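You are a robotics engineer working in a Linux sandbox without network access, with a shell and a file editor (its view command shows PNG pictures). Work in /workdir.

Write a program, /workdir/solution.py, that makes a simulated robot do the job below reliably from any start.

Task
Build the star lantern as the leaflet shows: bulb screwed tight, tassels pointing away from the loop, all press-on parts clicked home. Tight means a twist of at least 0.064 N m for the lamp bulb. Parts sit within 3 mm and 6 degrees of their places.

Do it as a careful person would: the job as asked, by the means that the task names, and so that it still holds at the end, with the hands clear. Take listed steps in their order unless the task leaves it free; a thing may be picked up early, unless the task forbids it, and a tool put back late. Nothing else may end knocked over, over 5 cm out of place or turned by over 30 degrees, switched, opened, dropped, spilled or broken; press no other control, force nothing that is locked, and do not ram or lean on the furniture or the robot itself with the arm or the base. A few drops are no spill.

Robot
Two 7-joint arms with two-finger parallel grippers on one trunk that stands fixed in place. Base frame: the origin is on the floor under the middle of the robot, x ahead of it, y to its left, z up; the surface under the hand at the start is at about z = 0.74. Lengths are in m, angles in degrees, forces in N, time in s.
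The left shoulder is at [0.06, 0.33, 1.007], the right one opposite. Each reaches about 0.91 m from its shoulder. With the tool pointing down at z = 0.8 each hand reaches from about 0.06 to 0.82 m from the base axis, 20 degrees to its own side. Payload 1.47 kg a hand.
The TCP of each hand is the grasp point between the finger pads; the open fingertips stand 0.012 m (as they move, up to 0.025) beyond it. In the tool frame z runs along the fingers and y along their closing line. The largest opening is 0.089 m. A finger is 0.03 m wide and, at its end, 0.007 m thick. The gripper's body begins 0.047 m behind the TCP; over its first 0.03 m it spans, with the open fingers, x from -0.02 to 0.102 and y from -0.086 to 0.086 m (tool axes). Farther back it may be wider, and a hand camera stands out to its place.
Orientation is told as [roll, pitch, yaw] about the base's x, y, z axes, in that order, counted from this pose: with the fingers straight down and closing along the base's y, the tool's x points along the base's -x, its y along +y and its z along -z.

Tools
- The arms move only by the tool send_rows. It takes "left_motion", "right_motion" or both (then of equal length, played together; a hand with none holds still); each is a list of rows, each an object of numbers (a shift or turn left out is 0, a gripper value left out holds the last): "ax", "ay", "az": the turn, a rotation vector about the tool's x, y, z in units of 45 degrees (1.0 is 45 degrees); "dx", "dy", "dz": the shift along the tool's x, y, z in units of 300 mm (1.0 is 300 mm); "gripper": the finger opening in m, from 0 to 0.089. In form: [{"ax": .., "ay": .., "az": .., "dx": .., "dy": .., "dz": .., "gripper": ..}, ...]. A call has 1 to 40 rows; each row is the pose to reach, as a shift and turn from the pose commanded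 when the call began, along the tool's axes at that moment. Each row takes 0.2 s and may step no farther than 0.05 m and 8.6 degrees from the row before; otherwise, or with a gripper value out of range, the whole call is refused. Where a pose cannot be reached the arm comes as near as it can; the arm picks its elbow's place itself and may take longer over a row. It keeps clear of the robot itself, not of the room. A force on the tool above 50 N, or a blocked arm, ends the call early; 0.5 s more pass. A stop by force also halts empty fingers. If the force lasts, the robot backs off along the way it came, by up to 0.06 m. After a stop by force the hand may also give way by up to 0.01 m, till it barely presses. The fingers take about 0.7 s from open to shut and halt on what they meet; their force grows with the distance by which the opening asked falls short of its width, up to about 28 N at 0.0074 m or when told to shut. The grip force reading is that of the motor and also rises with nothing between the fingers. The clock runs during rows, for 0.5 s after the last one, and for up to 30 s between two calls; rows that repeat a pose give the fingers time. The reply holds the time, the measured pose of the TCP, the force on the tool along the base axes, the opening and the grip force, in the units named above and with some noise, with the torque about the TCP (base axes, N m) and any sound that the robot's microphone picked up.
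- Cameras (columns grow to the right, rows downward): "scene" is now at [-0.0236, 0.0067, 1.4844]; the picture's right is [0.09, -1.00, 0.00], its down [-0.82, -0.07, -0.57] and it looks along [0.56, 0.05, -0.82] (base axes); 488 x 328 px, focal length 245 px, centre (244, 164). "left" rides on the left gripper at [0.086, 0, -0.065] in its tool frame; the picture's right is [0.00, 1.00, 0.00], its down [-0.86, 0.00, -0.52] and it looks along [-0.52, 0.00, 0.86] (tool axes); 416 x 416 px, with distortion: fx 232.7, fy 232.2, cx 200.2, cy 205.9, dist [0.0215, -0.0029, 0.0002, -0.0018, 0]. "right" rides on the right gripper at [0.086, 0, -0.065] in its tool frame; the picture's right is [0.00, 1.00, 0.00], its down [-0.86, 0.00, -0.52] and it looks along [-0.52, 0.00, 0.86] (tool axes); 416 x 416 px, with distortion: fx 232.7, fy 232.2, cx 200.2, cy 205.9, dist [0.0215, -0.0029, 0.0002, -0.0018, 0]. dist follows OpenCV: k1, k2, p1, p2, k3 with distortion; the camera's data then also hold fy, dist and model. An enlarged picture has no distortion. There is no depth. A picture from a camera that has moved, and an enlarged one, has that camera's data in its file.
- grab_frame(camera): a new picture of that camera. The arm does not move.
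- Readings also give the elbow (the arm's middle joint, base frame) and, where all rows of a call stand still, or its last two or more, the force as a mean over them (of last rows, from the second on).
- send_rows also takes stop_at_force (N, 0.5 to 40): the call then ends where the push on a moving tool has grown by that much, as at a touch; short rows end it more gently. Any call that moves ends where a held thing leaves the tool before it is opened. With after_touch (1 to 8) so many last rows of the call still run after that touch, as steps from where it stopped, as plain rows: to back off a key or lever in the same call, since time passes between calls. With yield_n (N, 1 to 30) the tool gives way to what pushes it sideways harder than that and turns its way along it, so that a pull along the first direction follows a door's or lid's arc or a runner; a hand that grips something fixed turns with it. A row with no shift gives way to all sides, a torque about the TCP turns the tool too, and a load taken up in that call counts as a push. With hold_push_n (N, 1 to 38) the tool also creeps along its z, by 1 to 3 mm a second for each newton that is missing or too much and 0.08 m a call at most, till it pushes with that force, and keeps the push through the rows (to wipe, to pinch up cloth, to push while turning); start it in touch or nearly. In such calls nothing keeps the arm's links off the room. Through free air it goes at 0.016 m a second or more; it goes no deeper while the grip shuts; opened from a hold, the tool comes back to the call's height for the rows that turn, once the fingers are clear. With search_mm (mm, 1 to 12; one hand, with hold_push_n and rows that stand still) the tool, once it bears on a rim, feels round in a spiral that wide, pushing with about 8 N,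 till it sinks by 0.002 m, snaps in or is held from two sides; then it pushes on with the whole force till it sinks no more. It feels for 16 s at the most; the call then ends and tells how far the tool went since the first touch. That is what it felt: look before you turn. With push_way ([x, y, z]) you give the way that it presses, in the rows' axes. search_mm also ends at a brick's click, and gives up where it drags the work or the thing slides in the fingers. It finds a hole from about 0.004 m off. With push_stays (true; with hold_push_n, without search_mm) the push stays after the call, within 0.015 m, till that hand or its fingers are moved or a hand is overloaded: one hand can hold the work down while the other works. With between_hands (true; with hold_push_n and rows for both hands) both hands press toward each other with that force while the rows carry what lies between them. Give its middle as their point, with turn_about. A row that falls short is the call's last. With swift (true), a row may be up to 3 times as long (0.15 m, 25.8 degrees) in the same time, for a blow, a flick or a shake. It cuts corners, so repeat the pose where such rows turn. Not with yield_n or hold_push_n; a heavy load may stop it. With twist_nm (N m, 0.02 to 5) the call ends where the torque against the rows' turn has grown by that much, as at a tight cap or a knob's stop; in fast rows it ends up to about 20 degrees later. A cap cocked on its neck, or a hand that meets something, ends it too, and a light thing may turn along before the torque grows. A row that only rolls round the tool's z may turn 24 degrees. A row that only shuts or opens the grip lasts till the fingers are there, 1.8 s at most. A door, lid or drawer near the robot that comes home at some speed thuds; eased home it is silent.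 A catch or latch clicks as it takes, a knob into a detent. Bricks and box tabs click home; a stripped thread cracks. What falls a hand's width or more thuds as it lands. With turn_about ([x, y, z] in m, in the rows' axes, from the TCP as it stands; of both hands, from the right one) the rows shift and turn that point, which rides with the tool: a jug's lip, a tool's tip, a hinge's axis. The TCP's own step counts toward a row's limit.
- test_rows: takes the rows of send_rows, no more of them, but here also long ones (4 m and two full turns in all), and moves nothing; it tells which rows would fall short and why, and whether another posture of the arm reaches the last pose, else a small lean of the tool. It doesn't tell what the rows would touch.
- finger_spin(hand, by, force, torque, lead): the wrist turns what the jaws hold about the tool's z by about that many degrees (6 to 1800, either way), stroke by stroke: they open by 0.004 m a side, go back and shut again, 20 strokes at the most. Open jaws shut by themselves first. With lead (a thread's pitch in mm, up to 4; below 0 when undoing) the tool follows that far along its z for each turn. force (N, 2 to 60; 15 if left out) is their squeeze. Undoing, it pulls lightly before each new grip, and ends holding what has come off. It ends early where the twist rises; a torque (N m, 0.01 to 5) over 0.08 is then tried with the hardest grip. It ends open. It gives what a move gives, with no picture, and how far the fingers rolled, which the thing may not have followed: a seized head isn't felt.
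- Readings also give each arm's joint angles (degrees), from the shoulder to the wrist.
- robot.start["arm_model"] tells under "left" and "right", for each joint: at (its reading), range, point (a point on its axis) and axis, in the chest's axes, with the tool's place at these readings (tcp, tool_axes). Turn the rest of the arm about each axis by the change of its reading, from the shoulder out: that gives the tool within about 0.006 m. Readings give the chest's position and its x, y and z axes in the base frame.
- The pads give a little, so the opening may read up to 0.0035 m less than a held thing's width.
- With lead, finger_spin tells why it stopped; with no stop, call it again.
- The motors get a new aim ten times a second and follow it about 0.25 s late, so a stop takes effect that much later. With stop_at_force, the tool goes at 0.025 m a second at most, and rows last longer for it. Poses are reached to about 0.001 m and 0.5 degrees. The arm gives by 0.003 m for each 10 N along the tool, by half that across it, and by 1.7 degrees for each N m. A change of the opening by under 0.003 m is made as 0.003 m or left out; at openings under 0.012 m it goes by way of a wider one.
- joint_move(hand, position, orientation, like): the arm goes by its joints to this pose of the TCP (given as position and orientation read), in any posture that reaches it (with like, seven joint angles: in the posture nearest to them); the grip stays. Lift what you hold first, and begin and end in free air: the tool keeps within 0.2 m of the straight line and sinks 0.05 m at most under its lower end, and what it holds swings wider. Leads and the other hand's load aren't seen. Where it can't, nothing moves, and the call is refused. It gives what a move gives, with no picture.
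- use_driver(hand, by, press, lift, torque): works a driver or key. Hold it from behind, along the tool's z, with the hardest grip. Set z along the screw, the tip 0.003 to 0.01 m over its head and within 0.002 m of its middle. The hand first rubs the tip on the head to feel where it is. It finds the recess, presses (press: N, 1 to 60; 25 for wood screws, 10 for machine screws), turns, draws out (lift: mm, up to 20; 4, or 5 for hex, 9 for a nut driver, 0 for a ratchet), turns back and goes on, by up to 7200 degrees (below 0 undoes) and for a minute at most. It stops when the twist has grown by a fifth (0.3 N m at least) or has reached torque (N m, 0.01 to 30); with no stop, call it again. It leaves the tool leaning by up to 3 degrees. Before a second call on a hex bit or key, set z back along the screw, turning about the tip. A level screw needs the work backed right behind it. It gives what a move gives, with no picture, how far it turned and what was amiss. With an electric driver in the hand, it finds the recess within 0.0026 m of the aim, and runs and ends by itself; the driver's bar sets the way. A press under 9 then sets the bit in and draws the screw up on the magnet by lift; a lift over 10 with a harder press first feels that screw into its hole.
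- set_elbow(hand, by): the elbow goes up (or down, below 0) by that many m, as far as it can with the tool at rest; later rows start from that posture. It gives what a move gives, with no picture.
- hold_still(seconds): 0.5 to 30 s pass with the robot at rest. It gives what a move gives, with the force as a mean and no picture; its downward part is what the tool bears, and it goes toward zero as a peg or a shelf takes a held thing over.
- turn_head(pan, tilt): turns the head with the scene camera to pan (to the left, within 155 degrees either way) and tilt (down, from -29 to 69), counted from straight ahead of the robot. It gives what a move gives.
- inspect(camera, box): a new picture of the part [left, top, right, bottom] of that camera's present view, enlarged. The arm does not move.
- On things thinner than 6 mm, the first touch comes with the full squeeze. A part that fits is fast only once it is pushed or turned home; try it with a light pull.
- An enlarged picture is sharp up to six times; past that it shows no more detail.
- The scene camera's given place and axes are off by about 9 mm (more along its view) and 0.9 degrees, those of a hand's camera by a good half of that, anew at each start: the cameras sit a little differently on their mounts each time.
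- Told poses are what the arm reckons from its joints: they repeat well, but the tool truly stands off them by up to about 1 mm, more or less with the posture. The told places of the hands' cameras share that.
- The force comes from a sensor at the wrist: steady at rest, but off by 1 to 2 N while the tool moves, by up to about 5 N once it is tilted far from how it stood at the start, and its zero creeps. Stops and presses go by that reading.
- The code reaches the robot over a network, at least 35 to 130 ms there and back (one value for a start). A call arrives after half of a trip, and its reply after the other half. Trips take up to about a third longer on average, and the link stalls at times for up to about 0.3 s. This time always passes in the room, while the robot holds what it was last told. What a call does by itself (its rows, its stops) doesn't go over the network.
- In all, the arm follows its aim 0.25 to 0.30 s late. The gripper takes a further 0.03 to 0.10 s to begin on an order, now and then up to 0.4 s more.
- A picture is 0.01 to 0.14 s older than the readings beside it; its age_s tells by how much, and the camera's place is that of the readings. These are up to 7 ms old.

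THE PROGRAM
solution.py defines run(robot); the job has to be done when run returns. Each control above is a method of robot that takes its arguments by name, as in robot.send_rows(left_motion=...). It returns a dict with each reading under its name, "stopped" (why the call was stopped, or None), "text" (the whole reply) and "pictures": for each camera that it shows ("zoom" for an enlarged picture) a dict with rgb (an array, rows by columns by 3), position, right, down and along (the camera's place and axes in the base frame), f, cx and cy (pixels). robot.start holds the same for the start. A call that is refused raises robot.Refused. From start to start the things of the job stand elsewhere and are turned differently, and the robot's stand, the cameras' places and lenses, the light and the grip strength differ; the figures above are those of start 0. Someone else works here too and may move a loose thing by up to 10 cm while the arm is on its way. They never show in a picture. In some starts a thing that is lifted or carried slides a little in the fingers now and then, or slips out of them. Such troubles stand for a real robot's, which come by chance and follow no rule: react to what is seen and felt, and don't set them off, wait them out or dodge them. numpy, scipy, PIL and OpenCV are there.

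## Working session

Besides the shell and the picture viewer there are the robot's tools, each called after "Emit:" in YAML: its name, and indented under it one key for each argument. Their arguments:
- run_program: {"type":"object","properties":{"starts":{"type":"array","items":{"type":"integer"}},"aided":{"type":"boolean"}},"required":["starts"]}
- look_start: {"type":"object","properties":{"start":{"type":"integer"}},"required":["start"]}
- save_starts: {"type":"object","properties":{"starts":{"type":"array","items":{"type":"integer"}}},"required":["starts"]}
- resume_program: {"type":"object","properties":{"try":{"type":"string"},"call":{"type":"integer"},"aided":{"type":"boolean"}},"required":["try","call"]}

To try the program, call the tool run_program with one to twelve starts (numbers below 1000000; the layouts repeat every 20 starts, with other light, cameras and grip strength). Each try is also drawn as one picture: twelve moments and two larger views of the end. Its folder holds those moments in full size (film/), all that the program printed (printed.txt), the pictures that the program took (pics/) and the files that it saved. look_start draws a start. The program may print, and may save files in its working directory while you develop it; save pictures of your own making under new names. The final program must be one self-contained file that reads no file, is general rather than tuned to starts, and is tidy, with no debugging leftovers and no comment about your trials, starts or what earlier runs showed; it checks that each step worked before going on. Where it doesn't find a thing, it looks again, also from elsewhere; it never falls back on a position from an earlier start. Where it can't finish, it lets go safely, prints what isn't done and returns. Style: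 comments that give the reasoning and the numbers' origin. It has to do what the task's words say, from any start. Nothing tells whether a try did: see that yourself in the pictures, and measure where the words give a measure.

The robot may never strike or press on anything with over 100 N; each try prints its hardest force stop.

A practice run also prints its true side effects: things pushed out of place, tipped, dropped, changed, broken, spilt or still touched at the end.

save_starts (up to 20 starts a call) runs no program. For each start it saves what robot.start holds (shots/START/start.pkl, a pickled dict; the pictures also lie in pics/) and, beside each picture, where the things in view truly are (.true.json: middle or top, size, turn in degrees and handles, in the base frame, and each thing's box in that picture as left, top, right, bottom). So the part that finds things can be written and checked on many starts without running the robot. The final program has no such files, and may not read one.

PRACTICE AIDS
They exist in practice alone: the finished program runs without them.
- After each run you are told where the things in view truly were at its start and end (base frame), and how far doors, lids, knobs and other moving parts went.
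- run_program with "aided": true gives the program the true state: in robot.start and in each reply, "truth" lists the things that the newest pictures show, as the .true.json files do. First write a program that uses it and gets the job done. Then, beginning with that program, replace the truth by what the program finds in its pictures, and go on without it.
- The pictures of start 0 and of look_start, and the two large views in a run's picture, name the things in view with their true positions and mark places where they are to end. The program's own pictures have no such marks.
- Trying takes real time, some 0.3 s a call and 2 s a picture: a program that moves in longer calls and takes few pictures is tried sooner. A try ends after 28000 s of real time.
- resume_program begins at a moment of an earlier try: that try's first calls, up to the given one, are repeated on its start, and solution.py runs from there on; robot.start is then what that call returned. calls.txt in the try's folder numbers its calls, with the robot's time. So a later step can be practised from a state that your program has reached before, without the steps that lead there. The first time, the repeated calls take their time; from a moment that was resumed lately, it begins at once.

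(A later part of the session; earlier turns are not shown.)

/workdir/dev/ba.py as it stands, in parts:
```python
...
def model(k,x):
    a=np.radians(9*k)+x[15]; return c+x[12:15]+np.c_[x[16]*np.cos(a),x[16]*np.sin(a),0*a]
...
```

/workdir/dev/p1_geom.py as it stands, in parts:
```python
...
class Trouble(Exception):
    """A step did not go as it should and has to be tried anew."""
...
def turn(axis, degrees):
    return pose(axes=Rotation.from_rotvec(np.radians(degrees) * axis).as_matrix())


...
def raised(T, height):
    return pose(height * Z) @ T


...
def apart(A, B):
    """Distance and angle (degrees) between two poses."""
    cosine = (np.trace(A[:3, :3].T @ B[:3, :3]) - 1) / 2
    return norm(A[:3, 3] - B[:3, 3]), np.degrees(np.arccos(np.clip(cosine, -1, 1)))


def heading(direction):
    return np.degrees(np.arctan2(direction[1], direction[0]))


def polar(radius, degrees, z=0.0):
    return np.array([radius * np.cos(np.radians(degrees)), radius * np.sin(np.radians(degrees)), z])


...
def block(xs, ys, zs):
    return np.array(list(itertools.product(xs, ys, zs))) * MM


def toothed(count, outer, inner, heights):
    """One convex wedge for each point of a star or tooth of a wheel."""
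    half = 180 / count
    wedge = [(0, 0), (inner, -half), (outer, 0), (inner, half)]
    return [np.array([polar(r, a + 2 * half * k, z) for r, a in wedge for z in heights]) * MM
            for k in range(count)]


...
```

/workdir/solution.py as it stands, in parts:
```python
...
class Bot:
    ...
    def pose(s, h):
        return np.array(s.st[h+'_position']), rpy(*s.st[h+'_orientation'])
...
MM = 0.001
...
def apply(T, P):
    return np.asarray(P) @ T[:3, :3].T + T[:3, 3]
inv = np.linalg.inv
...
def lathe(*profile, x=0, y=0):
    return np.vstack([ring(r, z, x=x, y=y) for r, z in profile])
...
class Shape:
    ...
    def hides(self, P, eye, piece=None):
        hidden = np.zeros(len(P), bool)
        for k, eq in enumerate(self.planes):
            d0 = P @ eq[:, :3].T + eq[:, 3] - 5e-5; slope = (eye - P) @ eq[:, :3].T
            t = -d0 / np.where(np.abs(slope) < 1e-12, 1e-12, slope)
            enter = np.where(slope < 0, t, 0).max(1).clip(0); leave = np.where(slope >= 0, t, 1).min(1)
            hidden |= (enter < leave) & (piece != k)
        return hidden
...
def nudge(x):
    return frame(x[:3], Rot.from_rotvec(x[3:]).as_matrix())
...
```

```bash
cd /workdir; cat > dev/p2_model.py <<'EOF'


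# ---------------------------------------------------------------------------------------------
# The kit. A part's origin is the mouth of the hole in its underside (the bulb's: its tip), and its
# z points up once it is fitted. The lantern's origin is the middle of its face, with x to the loop.

@dataclass(frozen=True, eq=False)
class Part:
    name: str
    shape: Shape
    colours: tuple
    period: float     # degrees about its z after which it looks the same; 0 if it is round
    rests: tuple      # (axis, degrees): the ways it can lie, as turns from upright
    holds: tuple      # points that may lie between the pads
    spins: tuple      # turns of the tool about the part's z at which the pads sit well
    width: float      # between the pads
    crown: float = 0  # height of the face that is pressed; 0 if it is no press-on part


UPRIGHT, LYING, UPSIDE_DOWN = (X, 0), (Y, 90), (X, 180)
ANY_SPIN = tuple(range(0, 360, 30))

BULB = Part('bulb', Shape(lathe((4, 0), (6.6, 3), (6.6, 17.4)),
                          lathe((9, 17.5), (12.5, 23), (12.5, 38), (9.5, 43.5), (4, 46))),
            ('white',), 0, (LYING,), ((0, 0, 31),), ANY_SPIN, 25 * MM)
SHADE = Part('shade', Shape(lathe((24, 0), (24, 54)), lathe((21, -0.02), (21, -0.01)),
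                            lathe((2.8, 54.1), (2.8, 62), (2, 63))),
             ('orange',), 0, (LYING, UPRIGHT), ((0, 0, 32),), ANY_SPIN, 48 * MM, 54 * MM)
SLAT = Part('slat', Shape(block((-129, 129), (-8, 8), (0, 6)),
                          *(lathe((2.9, 6.01), (2.9, 6.02), at=(x, 0, 0)) for x in (-118.9, 118.9))),
            ('red',), 180, (UPRIGHT, (X, 45), (X, 90)),
            tuple((x, 0, 3) for x in (-55, 55, -45, 45, -70, 70)), (0, 180), 16 * MM)
BEAD = Part('bead', Shape(lathe((7, 0), (7, 18)), lathe((2.9, 18.01), (2.9, 18.02))),
            ('blue',), 0, (UPRIGHT, LYING), ((0, 0, 11),), ANY_SPIN, 14 * MM)
ROSETTE = Part('rosette', Shape(*toothed(12, 16, 13.5, (0, 12)), lathe((7, 12.01), (5.6, 14.5), (1, 16))),
               ('yellow', 'red'), 30, (UPRIGHT,), ((0, 0, 6),), tuple(range(15, 360, 30)), 30.9 * MM, 12 * MM)
STAR = Part('star', Shape(*toothed(5, 24, 12, (3, 14)), lathe((7, 0), (7, 2.99))),
            ('white',), 72, (UPRIGHT,), ((7.4, 0, 8),), (0, 180), 45.6 * MM, 14 * MM)
TASSEL = Part('tassel', Shape(lathe((9, 0), (9, 13)), block((8, 21), (-3, 3), (5, 11)),
                              block((21.1, 31), (-7, 7), (1, 15)),
                              np.vstack([block((31.1,), (-7, 7), (1, 15)), block((73,), (-14, 14), (1, 15))])),
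              ('yellow', 'magenta'), 360, (UPRIGHT,), ((0, 0, 7),), (0, 180), 18 * MM, 13 * MM)
PARTS = (SLAT, TASSEL, ROSETTE, SHADE, BEAD, STAR, BULB)

# The posts in the order in which the slats join them, with the heights of collar and top (mm).
POSTS = [polar(125, 144 * k) for k in range(5)]
COLLARS, POST_TOPS = (0, 0, 6, 12, 18), (39, 21, 27, 33, 39)
PEGS = [np.array([-131.6, y, 0]) for y in (30, -30)]
DISC, FACE = 146 * MM, 10 * MM  # the back's radius, and its face's height over the table
FITTINGS = Shape(*(lathe((2.5, 0), (2.5, top - 1), (1.7, top), at=at) for at, top in zip(POSTS, POST_TOPS)),
                 *(lathe((7, 0), (7, collar), at=at) for at, collar in zip(POSTS, COLLARS) if collar),
                 *(lathe((2.8, 0), (2.8, 8), (2, 9), at=at) for at in PEGS),
                 lathe((10.5, 0), (10.5, 18)), lathe((20.7, 0), (20.7, 7)))


@dataclass(frozen=True, eq=False)
class Step:
    name: str
    part: Part
    seat: np.ndarray  # the part's pose on the lantern
    entry: float      # how far above the seat it first meets its post, peg or socket


def leaflet_steps():
    def step(name, part, at, z, entry, facing=0):
        return Step(name, part, pose((at + z * Z) * MM) @ turn(Z, facing), entry * MM)

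    def slat(k):
        a, b = k, (k + 1) % 5
        return step(f'slat {k + 1}', SLAT, (POSTS[a] + POSTS[b]) / 2, 6 * k,
                    max(POST_TOPS[a], POST_TOPS[b]) - 6 * k, heading(POSTS[b] - POSTS[a]))

    middle = np.zeros(3)
    return [step('bulb', BULB, middle, 1, 17), step('shade', SHADE, middle, 0, 47),
            *map(slat, range(4)), step('bead', BEAD, POSTS[0], 6, 33), slat(4),
            *(step(f'rosette {k + 1}', ROSETTE, POSTS[k], POST_TOPS[k] - 9, 9) for k in range(5)),
            step('star', STAR, middle, 54, 9),
            *(step(f'tassel {k + 1}', TASSEL, PEGS[k], 0, 9, 180) for k in range(2))]


class Print:
    """The pattern on the lantern's face: a star, and 40 dots of 4 mm radius round the rim."""
    star = np.array([polar((125, 47.7)[k % 2], 36 * k) for k in range(10)]) * MM
    dots = np.array([polar(138, 9 * k) for k in range(40)]) * MM

    def __init__(self):
        marks = [(dot + polar(4 * MM, a), polar(1, a + 90)) for dot in self.dots for a in range(0, 360, 30)]
        for a, b in zip(self.star, np.roll(self.star, -1, axis=0)):
            marks += [(a + (b - a) * t, (b - a) / norm(b - a)) for t in np.linspace(0.1, 0.9, 20)]
        self.marks, self.along = np.array(marks).transpose(1, 0, 2)

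    def outline(self, eye):
        """All edges run anticlockwise round what is pale."""
        return self.marks, self.along

    def green(self, cell):
        """A map of the face: 1 where it is green, -1 where it is pale and just outside it."""
        size = int((DISC + 10 * MM) / cell)
        x, y = np.mgrid[-size:size + 1, -size:size + 1] * cell
        face = np.where(np.hypot(x, y) < DISC, 1, -1 * (np.hypot(x, y) < size * cell)).astype(np.float32)
        for corners in [self.star] + [dot + lathe((4, 0)) for dot in self.dots]:
            cv2.fillPoly(face, [((corners[:, 1::-1] / cell + size) * 16).astype(np.int32)], -1, shift=4)
        return face


PRINT = Print()

# ---------------------------------------------------------------------------------------------
# The hand, in tool axes, as measured in side views

PAD = 16 * MM  # half a finger's width
BODY = Shape(block((-25, 25), (-51, 51), (-47, -130)))
BULK = Shape(*BODY.pieces, block((-60, -30), (-18, 18), (-85, -130)),      # the box on its back
             np.vstack([block((70, 108), (-16, 16), (-80, -95)), block((94,), (-16, 16), (-64,)),
                        block((30,), (-8, 8), (-130,))]),                  # the camera on its stalk
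             lathe((45, -130), (50, -190), (105, -215), (105, -290)))      # the wrist


def fingertip(gap):
    """How far the fingertips stand beyond the TCP: they swing on links of 55 mm."""
    return 0.012 + np.sqrt(0.055 ** 2 - (0.035465 - (0.0889 - gap) / 2) ** 2) - 0.04204


@functools.cache
def fingers(gap_mm):
    tip = fingertip(gap_mm * MM) / MM
    pad = block((-16, 16), (0, 8), (0, -40))
    back = np.vstack([block((-8, 8), (0, 8), (0,)), block((-8, 8), (15,), (-9,)), block((-14, 14), (0, 30), (-55,))])
    knuckle = np.vstack([block((-8, 8), (0, 30), (-55,)), block((-8, 8), (0, 54), (-68, -80))])
    return Shape(*((piece + np.array([0, gap_mm / 2, tip]) * MM) * [1, side, 1]
                   for piece in (pad, back, knuckle) for side in (1, -1)))
EOF
cat > dev/p3_vision.py <<'EOF'


# ---------------------------------------------------------------------------------------------
# Seeing

# Hue (degrees) and saturation once the white of the lantern's print has been made neutral.
COLOURS = {'red': (345, 372, 0.45), 'orange': (12, 32, 0.65), 'yellow': (32, 62, 0.6), 'green': (100, 190, 0.3),
           'blue': (195, 250, 0.35), 'magenta': (305, 345, 0.4), 'brown': (8, 34, 0.33)}


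class Camera:
    """A camera with what has been learnt about it: how it sits on its mount, and its colour cast."""

    def __init__(self, robot, name):
        self.robot, self.name = robot, name
        self.mount, self.white = np.eye(4), np.full(3, 200.0)
        self.whole = self.take([0, 0, *robot.start['pictures'][name]['rgb'].shape[1::-1]])

    def take(self, box):
        """Enlarged pictures are free of distortion, so no others are used."""
        reply = self.robot.inspect(camera=self.name, box=[int(round(side)) for side in box])
        return View(reply['pictures']['zoom'], self)

    def look(self):
        self.whole = self.take([0, 0, *self.whole.size])
        return self.whole

    def zoom(self, points, place):
        """A picture of just these points; place is where the camera stands now."""
        size = self.whole.size
        pixels = self.whole.project(apply(self.whole.place @ inv(place), points)).clip(0, size)
        low, high = pixels.min(0), pixels.max(0)
        half = size / 2 * np.clip(((high - low) / size).max(), 1 / 5, 1)
        middle = np.clip((low + high) / 2, half, size - half)
        return self.take([*(middle - half), *(middle + half)])


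class View:
    """A picture with its camera's pose, and the (shape, pose) pairs known to stand in its way."""

    def __init__(self, picture, camera):
        self.raw, self.camera, self.blockers = picture['rgb'], camera, []
        self.size = np.array(self.raw.shape[1::-1])
        self.focal, self.centre = picture['f'], np.array([picture['cx'], picture['cy']]) - 0.5
        axes = Rotation.from_matrix(np.c_[picture['right'], picture['down'], picture['along']])
        self.told = pose(picture['position'], axes.as_matrix())

    @property
    def place(self):
        return self.told @ self.camera.mount

    @property
    def eye(self):
        return self.place[:3, 3]

    def project(self, points):
        ahead = (points - self.eye) @ self.place[:3, :3]
        return self.centre + self.focal * ahead[..., :2] / ahead[..., 2:].clip(MM)

    def onto(self, z, points):
        """Where the lines of sight through the points meet the level z."""
        rays = points - self.eye
        return self.eye + rays * (z - self.eye[2]) / rays[..., 2:]

    def sample(self, pixels):
        """The colours at a two-dimensional array of pixels, with white as 1."""
        u, v = np.moveaxis(pixels.astype(np.float32), -1, 0)
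        colours = cv2.remap(self.raw.astype(np.float32), u, v, cv2.INTER_CUBIC, borderMode=cv2.BORDER_REPLICATE)
        return (colours.clip(0) / self.camera.white).astype(np.float32)

    def sees(self, points):
        pixels = self.project(points)
        seen = ((pixels > 3) & (pixels < self.size - 4)).all(1)
        for shape, T in self.blockers:
            back = inv(T)
            seen[seen] = ~shape.hides(apply(back, points[seen]), apply(back, self.eye), margin=0.5 * MM)
        return seen

    def chart(self, colours, grid):
        """For a grid of points: 1 where it shows one of the colours, -1 where not, 0 where unseen."""
        hue, saturation, value = cv2.split(cv2.cvtColor(self.sample(self.project(grid)), cv2.COLOR_RGB2HSV))
        found = np.zeros(hue.shape, bool)
        for colour in colours:
            if colour == 'white':
                found |= (value > 0.55) & ((saturation < 0.08) | ((hue > 150) & (saturation < 0.3)))
            else:
                low, high, least = COLOURS[colour]
                found |= ((hue - low) % 360 < high - low) & (saturation > least) & (value > 0.1)
        return np.where(found, 1, -1).astype(np.float32) * self.sees(grid.reshape(-1, 3)).reshape(found.shape)


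def level_grid(low, high, z, cell):
    x, y = np.mgrid[low[0]:high[0]:cell, low[1]:high[1]:cell]
    return np.dstack([x, y, np.full_like(x, z)])


def find_edges(view, marks, along, reach, pale_inside):
    """For each mark, the likeliest edge within reach pixels across it: normal, pixel and weight."""
    pixels = view.project(marks)
    tangent = view.project(marks + 0.1 * MM * along) - pixels
    tangent /= norm(tangent, axis=1, keepdims=True)
    normal = tangent[:, ::-1] * [1, -1]
    offsets = np.arange(-reach - 2, reach + 2.1, 0.5)
    across = pixels[:, None] + normal[:, None] * offsets[:, None]
    profile = sum(view.sample(across + side * tangent[:, None]) for side in (-1, 0, 1)) / 3
    change = profile[:, 3:] - profile[:, :-3]
    # Red tells both the white and the yellow of the print from its green.
    strength = change[..., 0].clip(0) if pale_inside else norm(change, axis=2)
    offsets = (offsets[4:-1] + offsets[1:-4]) / 2
    before, here, after = strength[:, :-2], strength[:, 1:-1], strength[:, 2:]
    merit = np.sqrt(here) * ((here > after) & (here >= before)) * np.exp(-(offsets / reach) ** 2)
    best = np.arange(len(marks)), merit.argmax(1)
    a, b, c = before[best], here[best], after[best]
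    offset = offsets[best[1]] + 0.25 * np.clip((a - c) / (a - 2 * b + c - 1e-9), -1, 1)
    return normal, pixels + normal * offset[:, None], np.clip((b - 0.02) / 0.06, 0, 1) * (merit[best] > 0)


def fit(view, model, T, play, axes=np.eye(3), reach=3 * MM):
    """Moves the model from T until its edges lie on the picture's.

    play holds the likely shifts (mm) and turns (degrees) along the given axes. Returns the pose
    and the share of the visible edges that was found, which is about 0.8 for a true fit.
    """
    play = np.r_[np.array(play[:3]) * MM, np.radians(play[3:])]
    pivot = pose(apply(T, model.marks.mean(0)), axes)
    start = inv(pivot) @ T
    first = max(3.0, reach * view.focal / norm(pivot[:3, 3] - view.eye))
    x, found = np.zeros(6), 0.0

    def moved(x):
        return pivot @ nudge(x * play) @ start

    for pixels in np.r_[np.geomspace(first, 2, 4), 2]:
        marks, along = model.outline(apply(inv(moved(x)), view.eye))
        seen = view.sees(apply(moved(x), marks))
        if seen.sum() < 20:
            return T, 0.0
        marks, along = marks[seen], along[seen] @ moved(x)[:3, :3].T
        normal, edge, weight = find_edges(view, apply(moved(x), marks), along, pixels, model is PRINT)

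        def misses(x):
            return ((view.project(apply(moved(x), marks)) - edge) * normal).sum(1)

        slopes = np.array([misses(x + 1e-3 * e) - misses(x) for e in np.eye(6)]).T / 1e-3
        for _ in range(4):
            miss = misses(x)
            w = weight / (1 + (miss / (0.25 * pixels)) ** 2) ** 2 / (0.5 * pixels) ** 2
            x = x - np.linalg.solve(slopes.T @ (slopes * w[:, None]) + np.eye(6), slopes.T @ (w * miss) + x)
        found = np.mean(weight * np.exp(-(misses(x) / 1.2) ** 2))
    return moved(x), found


def best_shift(chart, pattern):
    """The best score of a square pattern on a chart, and the cell where its middle then lies."""
    half = len(pattern) // 2
    scores = cv2.matchTemplate(np.pad(chart, half), pattern, cv2.TM_CCORR)
    return scores.max(), np.unravel_index(scores.argmax(), scores.shape)


def search_lantern(view, low, high, z):
    """The lantern's rough pose, but for a multiple of 72 degrees, or None."""
    cell = 2.5 * MM
    grid = level_grid(low, high, z, cell)
    chart, face = view.chart(('green',), grid), PRINT.green(cell)
    middle = (len(face) // 2,) * 2
    score, at, angle = max((*best_shift(chart, cv2.warpAffine(face, cv2.getRotationMatrix2D(middle, a, 1), face.shape)), a)
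                           for a in range(0, 72, 2))
    return pose(grid[at]) @ turn(Z, angle) if score > 0.2 * np.abs(face).sum() else None


def silhouette(view, shape, T, centre, cell, half):
    """The shape as the view shows it on the level of centre, in a square round centre."""
    patch = np.zeros((2 * half + 1,) * 2, np.uint8)
    for piece in shape.pieces:
        corners = (view.onto(centre[2], apply(T, piece)) - centre)[:, 1::-1] / cell + half
        cv2.fillConvexPoly(patch, cv2.convexHull((corners * 16).astype(np.int32)), 1, shift=4)
    return patch


def search_part(view, part, low, high, floor, wanted=None):
    """Things of the part's colour and outline that lie on a level: for each, its likeliest poses.

    wanted tells for a grid of points whether to search there.
    """
    corners = part.shape.corners
    middle = (corners.min(0) + corners.max(0)) / 2
    radius = norm(corners - middle, axis=1).max()
    cell = np.clip(radius / 30, 0.7 * MM, 2 * MM)
    half = int(1.5 * radius / cell) + 4
    rests = [turn(*rest) @ pose(-middle) for rest in part.rests]
    rests = [raised(T, floor - apply(T, corners)[:, 2].min()) for T in rests]
    grid = level_grid(low, high, apply(rests[0], middle)[2], cell)
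    chart = view.chart(part.colours, grid) * (wanted(grid) if wanted else 1)
    least = 0.3 * np.prod(np.sort(np.ptp(corners, axis=0))[[0, 2]]) / cell ** 2
    untried, things = chart > 0, []
    for _ in range(12):
        _, labels, stats, _ = cv2.connectedComponentsWithStats(untried.astype(np.uint8))
        if stats[1:, 4].max(initial=0) < least:
            break
        blob = labels == stats[1:, 4].argmax() + 1
        cells = np.argwhere(blob)
        window = tuple(slice(max(a - 8, 0), b + 9) for a, b in zip(cells.min(0), cells.max(0)))
        centre, guesses = grid[blob].mean(0), []
        for rest, T in zip(part.rests, rests):
            period = (part.period or 1) if rest in (UPRIGHT, UPSIDE_DOWN) else 360
            step = min(np.degrees(2 * MM / radius), 6)
            for angle in np.arange(0, period, step):
                guess = pose(centre * [1, 1, 0]) @ turn(Z, angle) @ T
                inside = silhouette(view, part.shape, guess, centre, cell, half)
                pattern = (2.0 * inside - cv2.dilate(inside, np.ones((7, 7)))).astype(np.float32)
                score, at = best_shift(chart[window], pattern)
                guesses.append((score / np.abs(pattern).sum(), pose(grid[window][at] - centre) @ guess))
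        guesses.sort(key=lambda guess: -guess[0])
        if guesses[0][0] < 0.35:
            untried &= ~blob
            continue
        likely = []
        for score, T in guesses:
            if score > guesses[0][0] - 0.2 and len(likely) < 4 and all(apart(T, U)[1] > 25 for U in likely):
                likely.append(T)
        things.append((guesses[0][0], likely))
        size = max(chart.shape)
        taken = silhouette(view, part.shape, likely[0], grid[0, 0], cell, size)[size:, size:]
        taken = cv2.dilate(taken, np.ones((3, 3)))[:len(chart), :chart.shape[1]] > 0
        chart[taken & untried] = 0
        untried &= ~taken
    return things
EOF
cat > dev/p4_arm.py <<'EOF'


# ---------------------------------------------------------------------------------------------
# Moving

class Chain:
    """An arm's kinematics, from the model that the robot gives."""

    def __init__(self, model, chest):
        self.zero, self.limits = np.array(model['at']), np.array(model['range'])
        self.points = apply(chest, model['point'])
        self.axes = np.array(model['axis']) @ chest[:3, :3].T
        self.axes /= norm(self.axes, axis=1, keepdims=True)
        self.tool = chest @ pose(model['tcp'], Rotation.from_matrix(np.array(model['tool_axes']).T).as_matrix())
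        self.cross = np.array([np.cross(np.eye(3), axis) for axis in self.axes])

    def forward(self, joints):
        """The tool's pose and its Jacobian, with a radian counted as 0.2 m."""
        angles = np.radians(joints - self.zero)[:, None, None]
        turns = np.eye(3) + np.sin(angles) * self.cross + (1 - np.cos(angles)) * self.cross @ self.cross
        R, t = np.eye(3), np.zeros(3)
        points, axes = np.empty((2, 7, 3))
        for k in range(7):
            points[k], axes[k] = R @ self.points[k] + t, R @ self.axes[k]
            R = R @ turns[k]
            t = points[k] - R @ self.points[k]
        T = pose(t, R) @ self.tool
        return T, np.c_[np.cross(axes, T[:3, 3] - points), 0.2 * axes].T

    def inverse(self, T, joints):
        """The joint angles for T near the given ones, or None. The third, the elbow's swivel, stays."""
        joints, free = np.array(joints, float), [0, 1, 3, 4, 5, 6]
        for _ in range(25):
            now, jacobian = self.forward(joints)
            miss = np.r_[(T - now)[:3, 3], 0.2 * Rotation.from_matrix(T[:3, :3] @ now[:3, :3].T).as_rotvec()]
            if norm(miss) < 0.2 * MM:
                return (joints + 180) % 360 - 180
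            J = jacobian[:, free]
            change = np.degrees(np.linalg.solve(J.T @ J + 1e-5 * np.eye(6), J.T @ miss))
            joints[free] += change * min(1, 25 / np.abs(change).max())
        return None

    def strain(self, joints):
        """0 for an easy posture, rising toward joint limits and singular postures, where rows fail."""
        if joints is None:
            return np.inf
        room = np.minimum(joints - self.limits[:, 0], self.limits[:, 1] - joints).min()
        agility = np.linalg.svd(self.forward(joints)[1], compute_uv=False)[-1]
        if room < 6 or agility < 0.03:
            return np.inf
        return max(0, 1 - room / 25) * 3 + max(0, 1 - agility / 0.075) * 5

    def posture(self, *poses):
        """The easiest elbow-up posture that reaches all poses in turn: its strain, and the first's angles."""
        wrists = [apply(T, -0.247 * Z) - self.points[0] for T in poses]  # the wrist is 0.247 m behind the TCP
        best = np.inf, None
        if max(map(norm, wrists)) > 0.76:
            return best
        for swivel in (0, 25, -25, 50, -50, 75, -75):
            if best[0] <= abs(swivel) / 50:
                break
            seed = np.array([np.sign(self.axes[0, 2]) * heading(wrists[0]) - swivel, 0, swivel, 130, 0, 50, 0])
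            seed[6] = min(range(-180, 180, 60), key=lambda a: apart(self.forward(np.r_[seed[:6], a])[0], poses[0])[1])
            first = self.inverse(poses[0], seed)
            strain = self.strain(first)
            for T in poses[1:]:
                if strain < best[0]:
                    joints = self.inverse(T, first)
                    strain = max(strain, self.strain(joints))
                    if strain < np.inf and np.abs(joints - first).max() > 60:
                        strain = np.inf
            if strain + abs(swivel) / 50 < best[0]:
                best = strain + abs(swivel) / 50, first
        return best


class Arm:
    """One arm. Rows count from the pose last commanded, not the one reached, so that is kept as aim."""

    def __init__(self, robot, name):
        self.robot, self.name, self.camera = robot, name, Camera(robot, name)
        chest = pose(robot.start['chest position'], np.array(robot.start['chest axes']).T)
        self.chain = Chain(robot.start['arm_model'][name], chest)
        self.shoulder = self.chain.points[0]
        self.read(robot.start)
        self.aim = self.pose
        self.lens = inv(self.pose) @ self.camera.whole.told
        self.held = None  # (part, its pose in tool axes)

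    def read(self, reply):
        axes = Rotation.from_euler('xyz', reply[f'{self.name}_orientation'], degrees=True).as_matrix()
        self.pose = pose(reply[f'{self.name}_position'], axes) @ DOWN
        self.joints = np.array(reply[f'{self.name}_joint angles'])
        self.force = np.array(reply[f'{self.name}_wrist_force'])
        self.gap = reply[f'{self.name}_finger_gap']
        self.stopped, self.text = reply['stopped'], reply['text']

    def send(self, poses, gap=None, **options):
        rows = []
        for T in poses:
            change = inv(self.aim) @ T
            numbers = np.r_[change[:3, 3] / 0.3, Rotation.from_matrix(change[:3, :3]).as_rotvec(degrees=True) / 45]
            rows.append(dict(zip(('dx', 'dy', 'dz', 'ax', 'ay', 'az'), numbers.tolist())))
            if gap is not None:
                rows[-1]['gripper'] = float(gap)
        self.read(self.robot.send_rows(**{f'{self.name}_motion': rows}, **options))
        self.aim = poses[-1]

    def slide(self, T, step=0.02, gap=None, **options):
        """Goes straight to T in rows of step. Returns False if it ended short of it."""
        start = self.aim
        distance, angle = apart(start, T)
        count = int(np.clip(np.ceil(max(distance / step, angle / 5)), 1, 40))
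        way = (T - start)[:3, 3]
        rotation = Rotation.from_matrix(start[:3, :3].T @ T[:3, :3]).as_rotvec()
        self.send([pose(way * t) @ start @ nudge(np.r_[0, 0, 0, rotation * t])
                   for t in np.arange(1, count + 1) / count], gap, **options)
        if self.stopped:  # the aim is left on the line, about where the tool got to
            share = (self.pose - start)[:3, 3] @ way / max(distance ** 2, 1e-9)
            self.aim = pose(way * share) @ start @ nudge(np.r_[0, 0, 0, rotation * np.clip(share, 0, 1)])
        if apart(self.aim, self.pose)[0] > 15 * MM or 'out of reach' in self.text:
            self.aim = self.pose
            raise Trouble(f'the {self.name} arm could not follow')
        return not self.stopped

    def swing(self, T, joints):
        """Goes to T by the joints."""
        angles = Rotation.from_matrix((T @ DOWN)[:3, :3]).as_euler('xyz', degrees=True)
        try:
            self.read(self.robot.joint_move(hand=self.name, position=T[:3, 3].tolist(),
                                            orientation=angles.tolist(), like=joints.tolist()))
        except self.robot.Refused as refusal:
            raise Trouble(f'the {self.name} arm found no way') from refusal
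        self.aim = T if apart(T, self.pose)[0] < 3 * MM else self.pose
        if self.aim is not T:
            raise Trouble(f'the {self.name} arm was stopped on its way: {self.stopped}')

    def set_gap(self, gap):
        self.send([self.aim], np.clip(gap, 0, 0.089))

    def look(self, points=None):
        """A picture from the hand's camera: whole, or enlarged round the points."""
        place = self.pose @ self.lens @ self.camera.mount
        view = self.camera.look() if points is None else self.camera.zoom(points, place)
        view.blockers = [(fingers(round(self.gap / MM)), self.pose), (BODY, self.pose)]
        return view
EOF
cat > dev/build.py <<'EOF'
import sys,glob
src=''.join(open(f).read() for f in sorted(glob.glob('/workdir/dev/p[0-9]_*.py')))
for h in sys.argv[1:]: src+='\n\n'+open(f'/workdir/dev/{h}.py').read()
open('/workdir/solution.py','w').write(src)
EOF
python dev/build.py; cat > dev/t.py <<'EOF'
import time,pickle; t0=time.time()
exec(open('solution.py').read()); print('load',time.time()-t0)
np.set_printoptions(precision=3,suppress=True,linewidth=160)
d=pickle.load(open('shots/0/start.pkl','rb'))
c=Chain(d['arm_model']['right'],pose((0,0,1.007)))
for tilt in (0,15,30,55):
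  for r in (0.18,0.22,0.3,0.4,0.5,0.6,0.66,0.69,0.72,0.75,0.78):
    out=[]
    for yaw in (30,90,130,180):
        T=pose((0.06+r,-0.33,0.78))@turn(Z,yaw)@turn(Y,tilt)@DOWN
        t0=time.time(); s,q=c.posture(T,raised(T,0.07)); dt=time.time()-t0
        out.append(f'{s:4.1f} {dt*1e3:3.0f}ms '+(f'sv {np.linalg.svd(c.forward(q)[1],compute_uv=False)[-1]:.3f} J3 {q[2]:3.0f} J6 {q[5]:4.0f}' if q is not None else ' '*23))
    print(tilt,r,' | '.join(out))
EOF
python dev/t.py
```

```text
load 0.8428254127502441
0 0.18  inf  13ms                         |  inf  12ms                         |  inf  12ms                         |  inf  13ms                        
0 0.22  inf  19ms                         |  inf  18ms                         |  inf  18ms                         |  inf  19ms                        
0 0.3  1.8  15ms sv 0.061 J3   0 J6   25 |  1.8  18ms sv 0.061 J3   0 J6   25 |  1.8  17ms sv 0.061 J3   0 J6   25 |  1.8  17ms sv 0.061 J3   0 J6   25
0 0.4  0.6   5ms sv 0.066 J3   0 J6   29 |  0.6   5ms sv 0.066 J3   0 J6   29 |  0.6   5ms sv 0.066 J3   0 J6   29 |  0.6   4ms sv 0.066 J3   0 J6   29
0 0.5  0.0   2ms sv 0.086 J3   0 J6   36 |  0.0   2ms sv 0.086 J3   0 J6   36 |  0.0   2ms sv 0.086 J3   0 J6   36 |  0.0   2ms sv 0.086 J3   0 J6   36
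0 0.6  0.0   2ms sv 0.079 J3   0 J6   47 |  0.0   2ms sv 0.079 J3   0 J6   47 |  0.0   2ms sv 0.079 J3   0 J6   47 |  0.0   2ms sv 0.079 J3   0 J6   47
0 0.66  1.1   9ms sv 0.062 J3   0 J6   56 |  1.1  11ms sv 0.062 J3   0 J6   56 |  1.1  11ms sv 0.062 J3   0 J6   56 |  1.1  10ms sv 0.062 J3   0 J6   56
0 0.69  2.1  14ms sv 0.048 J3   0 J6   62 |  2.1  17ms sv 0.048 J3   0 J6   62 |  2.1  16ms sv 0.048 J3   0 J6   62 |  2.1  16ms sv 0.048 J3   0 J6   62
0 0.72  inf  13ms                         |  inf  13ms                         |  inf  13ms                         |  inf  13ms                        
0 0.75  inf  31ms                         |  inf  30ms                         |  inf  30ms                         |  inf  30ms                        
0 0.78  inf   0ms                         |  inf   0ms                         |  inf   0ms                         |  inf   0ms                        
15 0.18  2.2  19ms sv 0.096 J3   0 J6   44 |  inf  11ms                         |  inf  13ms                         |  inf  33ms                        
15 0.22  1.5  16ms sv 0.099 J3   0 J6   42 |  2.7  20ms sv 0.082 J3 -25 J6   38 |  inf  12ms                         |  inf  12ms                        
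15 0.3  1.4   8ms sv 0.093 J3   0 J6   43 |  1.2   9ms sv 0.066 J3   0 J6   31 |  3.6  18ms sv 0.054 J3 -50 J6   26 |  inf  19ms                        
15 0.4  1.2   8ms sv 0.089 J3 -25 J6   47 |  0.2   2ms sv 0.072 J3   0 J6   34 |  2.1  16ms sv 0.044 J3   0 J6   19 |  inf  15ms                        
15 0.5  0.5   5ms sv 0.085 J3 -25 J6   57 |  0.0   2ms sv 0.085 J3   0 J6   40 |  1.0   6ms sv 0.061 J3   0 J6   25 |  1.5  13ms sv 0.085 J3  75 J6   49
15 0.6  1.6  13ms sv 0.062 J3 -25 J6   70 |  0.0   2ms sv 0.078 J3   0 J6   50 |  0.0   2ms sv 0.079 J3   0 J6   33 |  0.3   2ms sv 0.070 J3   0 J6   21
15 0.66  inf  13ms                         |  1.1  10ms sv 0.061 J3   0 J6   58 |  0.1   2ms sv 0.075 J3   0 J6   40 |  0.0   2ms sv 0.083 J3   0 J6   28
15 0.69  inf  30ms                         |  2.2  17ms sv 0.047 J3   0 J6   65 |  0.7   6ms sv 0.067 J3   0 J6   45 |  0.1   2ms sv 0.077 J3   0 J6   33
15 0.72  inf   0ms                         |  inf  14ms                         |  1.6  18ms sv 0.055 J3   0 J6   50 |  0.7   6ms sv 0.067 J3   0 J6   38
15 0.75  inf   0ms                         |  inf  30ms                         |  inf  17ms                         |  1.7  16ms sv 0.053 J3   0 J6   44
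15 0.78  inf   0ms                         |  inf   0ms                         |  inf  30ms                         |  inf  13ms                        
30 0.18  2.4  13ms sv 0.085 J3  25 J6   55 |  4.0  12ms sv 0.063 J3 -50 J6   64 |  inf  13ms                         |  inf  23ms                        
30 0.22  2.3  11ms sv 0.113 J3   0 J6   56 |  1.7  12ms sv 0.085 J3   0 J6   45 |  inf  12ms                         |  inf  15ms                        
30 0.3  2.0  13ms sv 0.107 J3   0 J6   59 |  0.0   2ms sv 0.084 J3   0 J6   43 |  3.1  16ms sv 0.062 J3 -50 J6   36 |  inf  17ms                        
30 0.4  1.0   9ms sv 0.085 J3 -50 J6   67 |  0.0   2ms sv 0.087 J3   0 J6   46 |  1.7  16ms sv 0.050 J3   0 J6   25 |  inf  20ms                        
30 0.5  0.6   5ms sv 0.075 J3 -25 J6   77 |  0.0   2ms sv 0.088 J3   0 J6   51 |  1.2  10ms sv 0.079 J3  50 J6   45 |  3.5  16ms sv 0.073 J3  75 J6   43
30 0.6  inf  13ms                         |  0.0   2ms sv 0.077 J3   0 J6   58 |  0.5   6ms sv 0.075 J3  25 J6   40 |  1.5  15ms sv 0.082 J3  75 J6   50
30 0.66  inf   0ms                         |  1.2  11ms sv 0.058 J3   0 J6   66 |  0.3   2ms sv 0.071 J3   0 J6   34 |  1.4  10ms sv 0.056 J3   0 J6    2
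30 0.69  inf   0ms                         |  2.5  17ms sv 0.041 J3   0 J6   72 |  0.3   2ms sv 0.071 J3   0 J6   37 |  0.9   5ms sv 0.062 J3   0 J6    6
30 0.72  inf   0ms                         |  inf  31ms                         |  0.5   6ms sv 0.067 J3   0 J6   40 |  0.4   2ms sv 0.069 J3   0 J6   10
30 0.75  inf   0ms                         |  inf   0ms                         |  1.3  11ms sv 0.057 J3   0 J6   44 |  0.0   3ms sv 0.076 J3   0 J6   15
30 0.78  inf   0ms                         |  inf   0ms                         |  2.7  18ms sv 0.035 J3   0 J6   51 |  0.4   2ms sv 0.071 J3   0 J6   20
55 0.18  3.3  13ms sv 0.081 J3 -50 J6   74 |  2.3  12ms sv 0.104 J3   0 J6   65 |  inf  13ms                         |  inf  30ms                        
55 0.22  1.6  14ms sv 0.114 J3 -75 J6   93 |  2.0  15ms sv 0.109 J3   0 J6   66 |  inf  13ms                         |  inf  20ms                        
55 0.3  1.1   8ms sv 0.094 J3 -50 J6   84 |  1.1   9ms sv 0.081 J3 -50 J6   55 |  1.7  14ms sv 0.083 J3   0 J6   54 |  inf  19ms                        
55 0.4  1.0   9ms sv 0.081 J3 -50 J6   96 |  0.4   2ms sv 0.103 J3   0 J6   69 |  1.0   6ms sv 0.083 J3   0 J6   51 |  3.3  22ms sv 0.070 J3   0 J6  -79
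55 0.5  3.2  15ms sv 0.035 J3 -25 J6  114 |  0.0   2ms sv 0.092 J3   0 J6   72 |  0.0   2ms sv 0.081 J3   0 J6   48 |  0.9   7ms sv 0.077 J3   0 J6  -62
55 0.6  inf   0ms                         |  0.2   2ms sv 0.072 J3   0 J6   78 |  0.0   2ms sv 0.078 J3   0 J6   46 |  1.2  12ms sv 0.071 J3   0 J6  -48
55 0.66  inf   0ms                         |  2.0  14ms sv 0.045 J3   0 J6   84 |  0.0   2ms sv 0.076 J3   0 J6   46 |  1.4  12ms sv 0.066 J3   0 J6  -40
55 0.69  inf   0ms                         |  inf  27ms                         |  0.0   2ms sv 0.075 J3   0 J6   46 |  1.4  12ms sv 0.064 J3   0 J6  -36
55 0.72  inf   0ms                         |  inf  29ms                         |  0.2   2ms sv 0.073 J3   0 J6   46 |  1.5  11ms sv 0.061 J3   0 J6  -31
55 0.75  inf   0ms                         |  inf   0ms                         |  0.4   2ms sv 0.068 J3   0 J6   46 |  1.5  15ms sv 0.059 J3   0 J6  -27
55 0.78  inf   0ms                         |  inf   0ms                         |  1.1  11ms sv 0.059 J3   0 J6   47 |  1.5  15ms sv 0.056 J3   0 J6  -22
```

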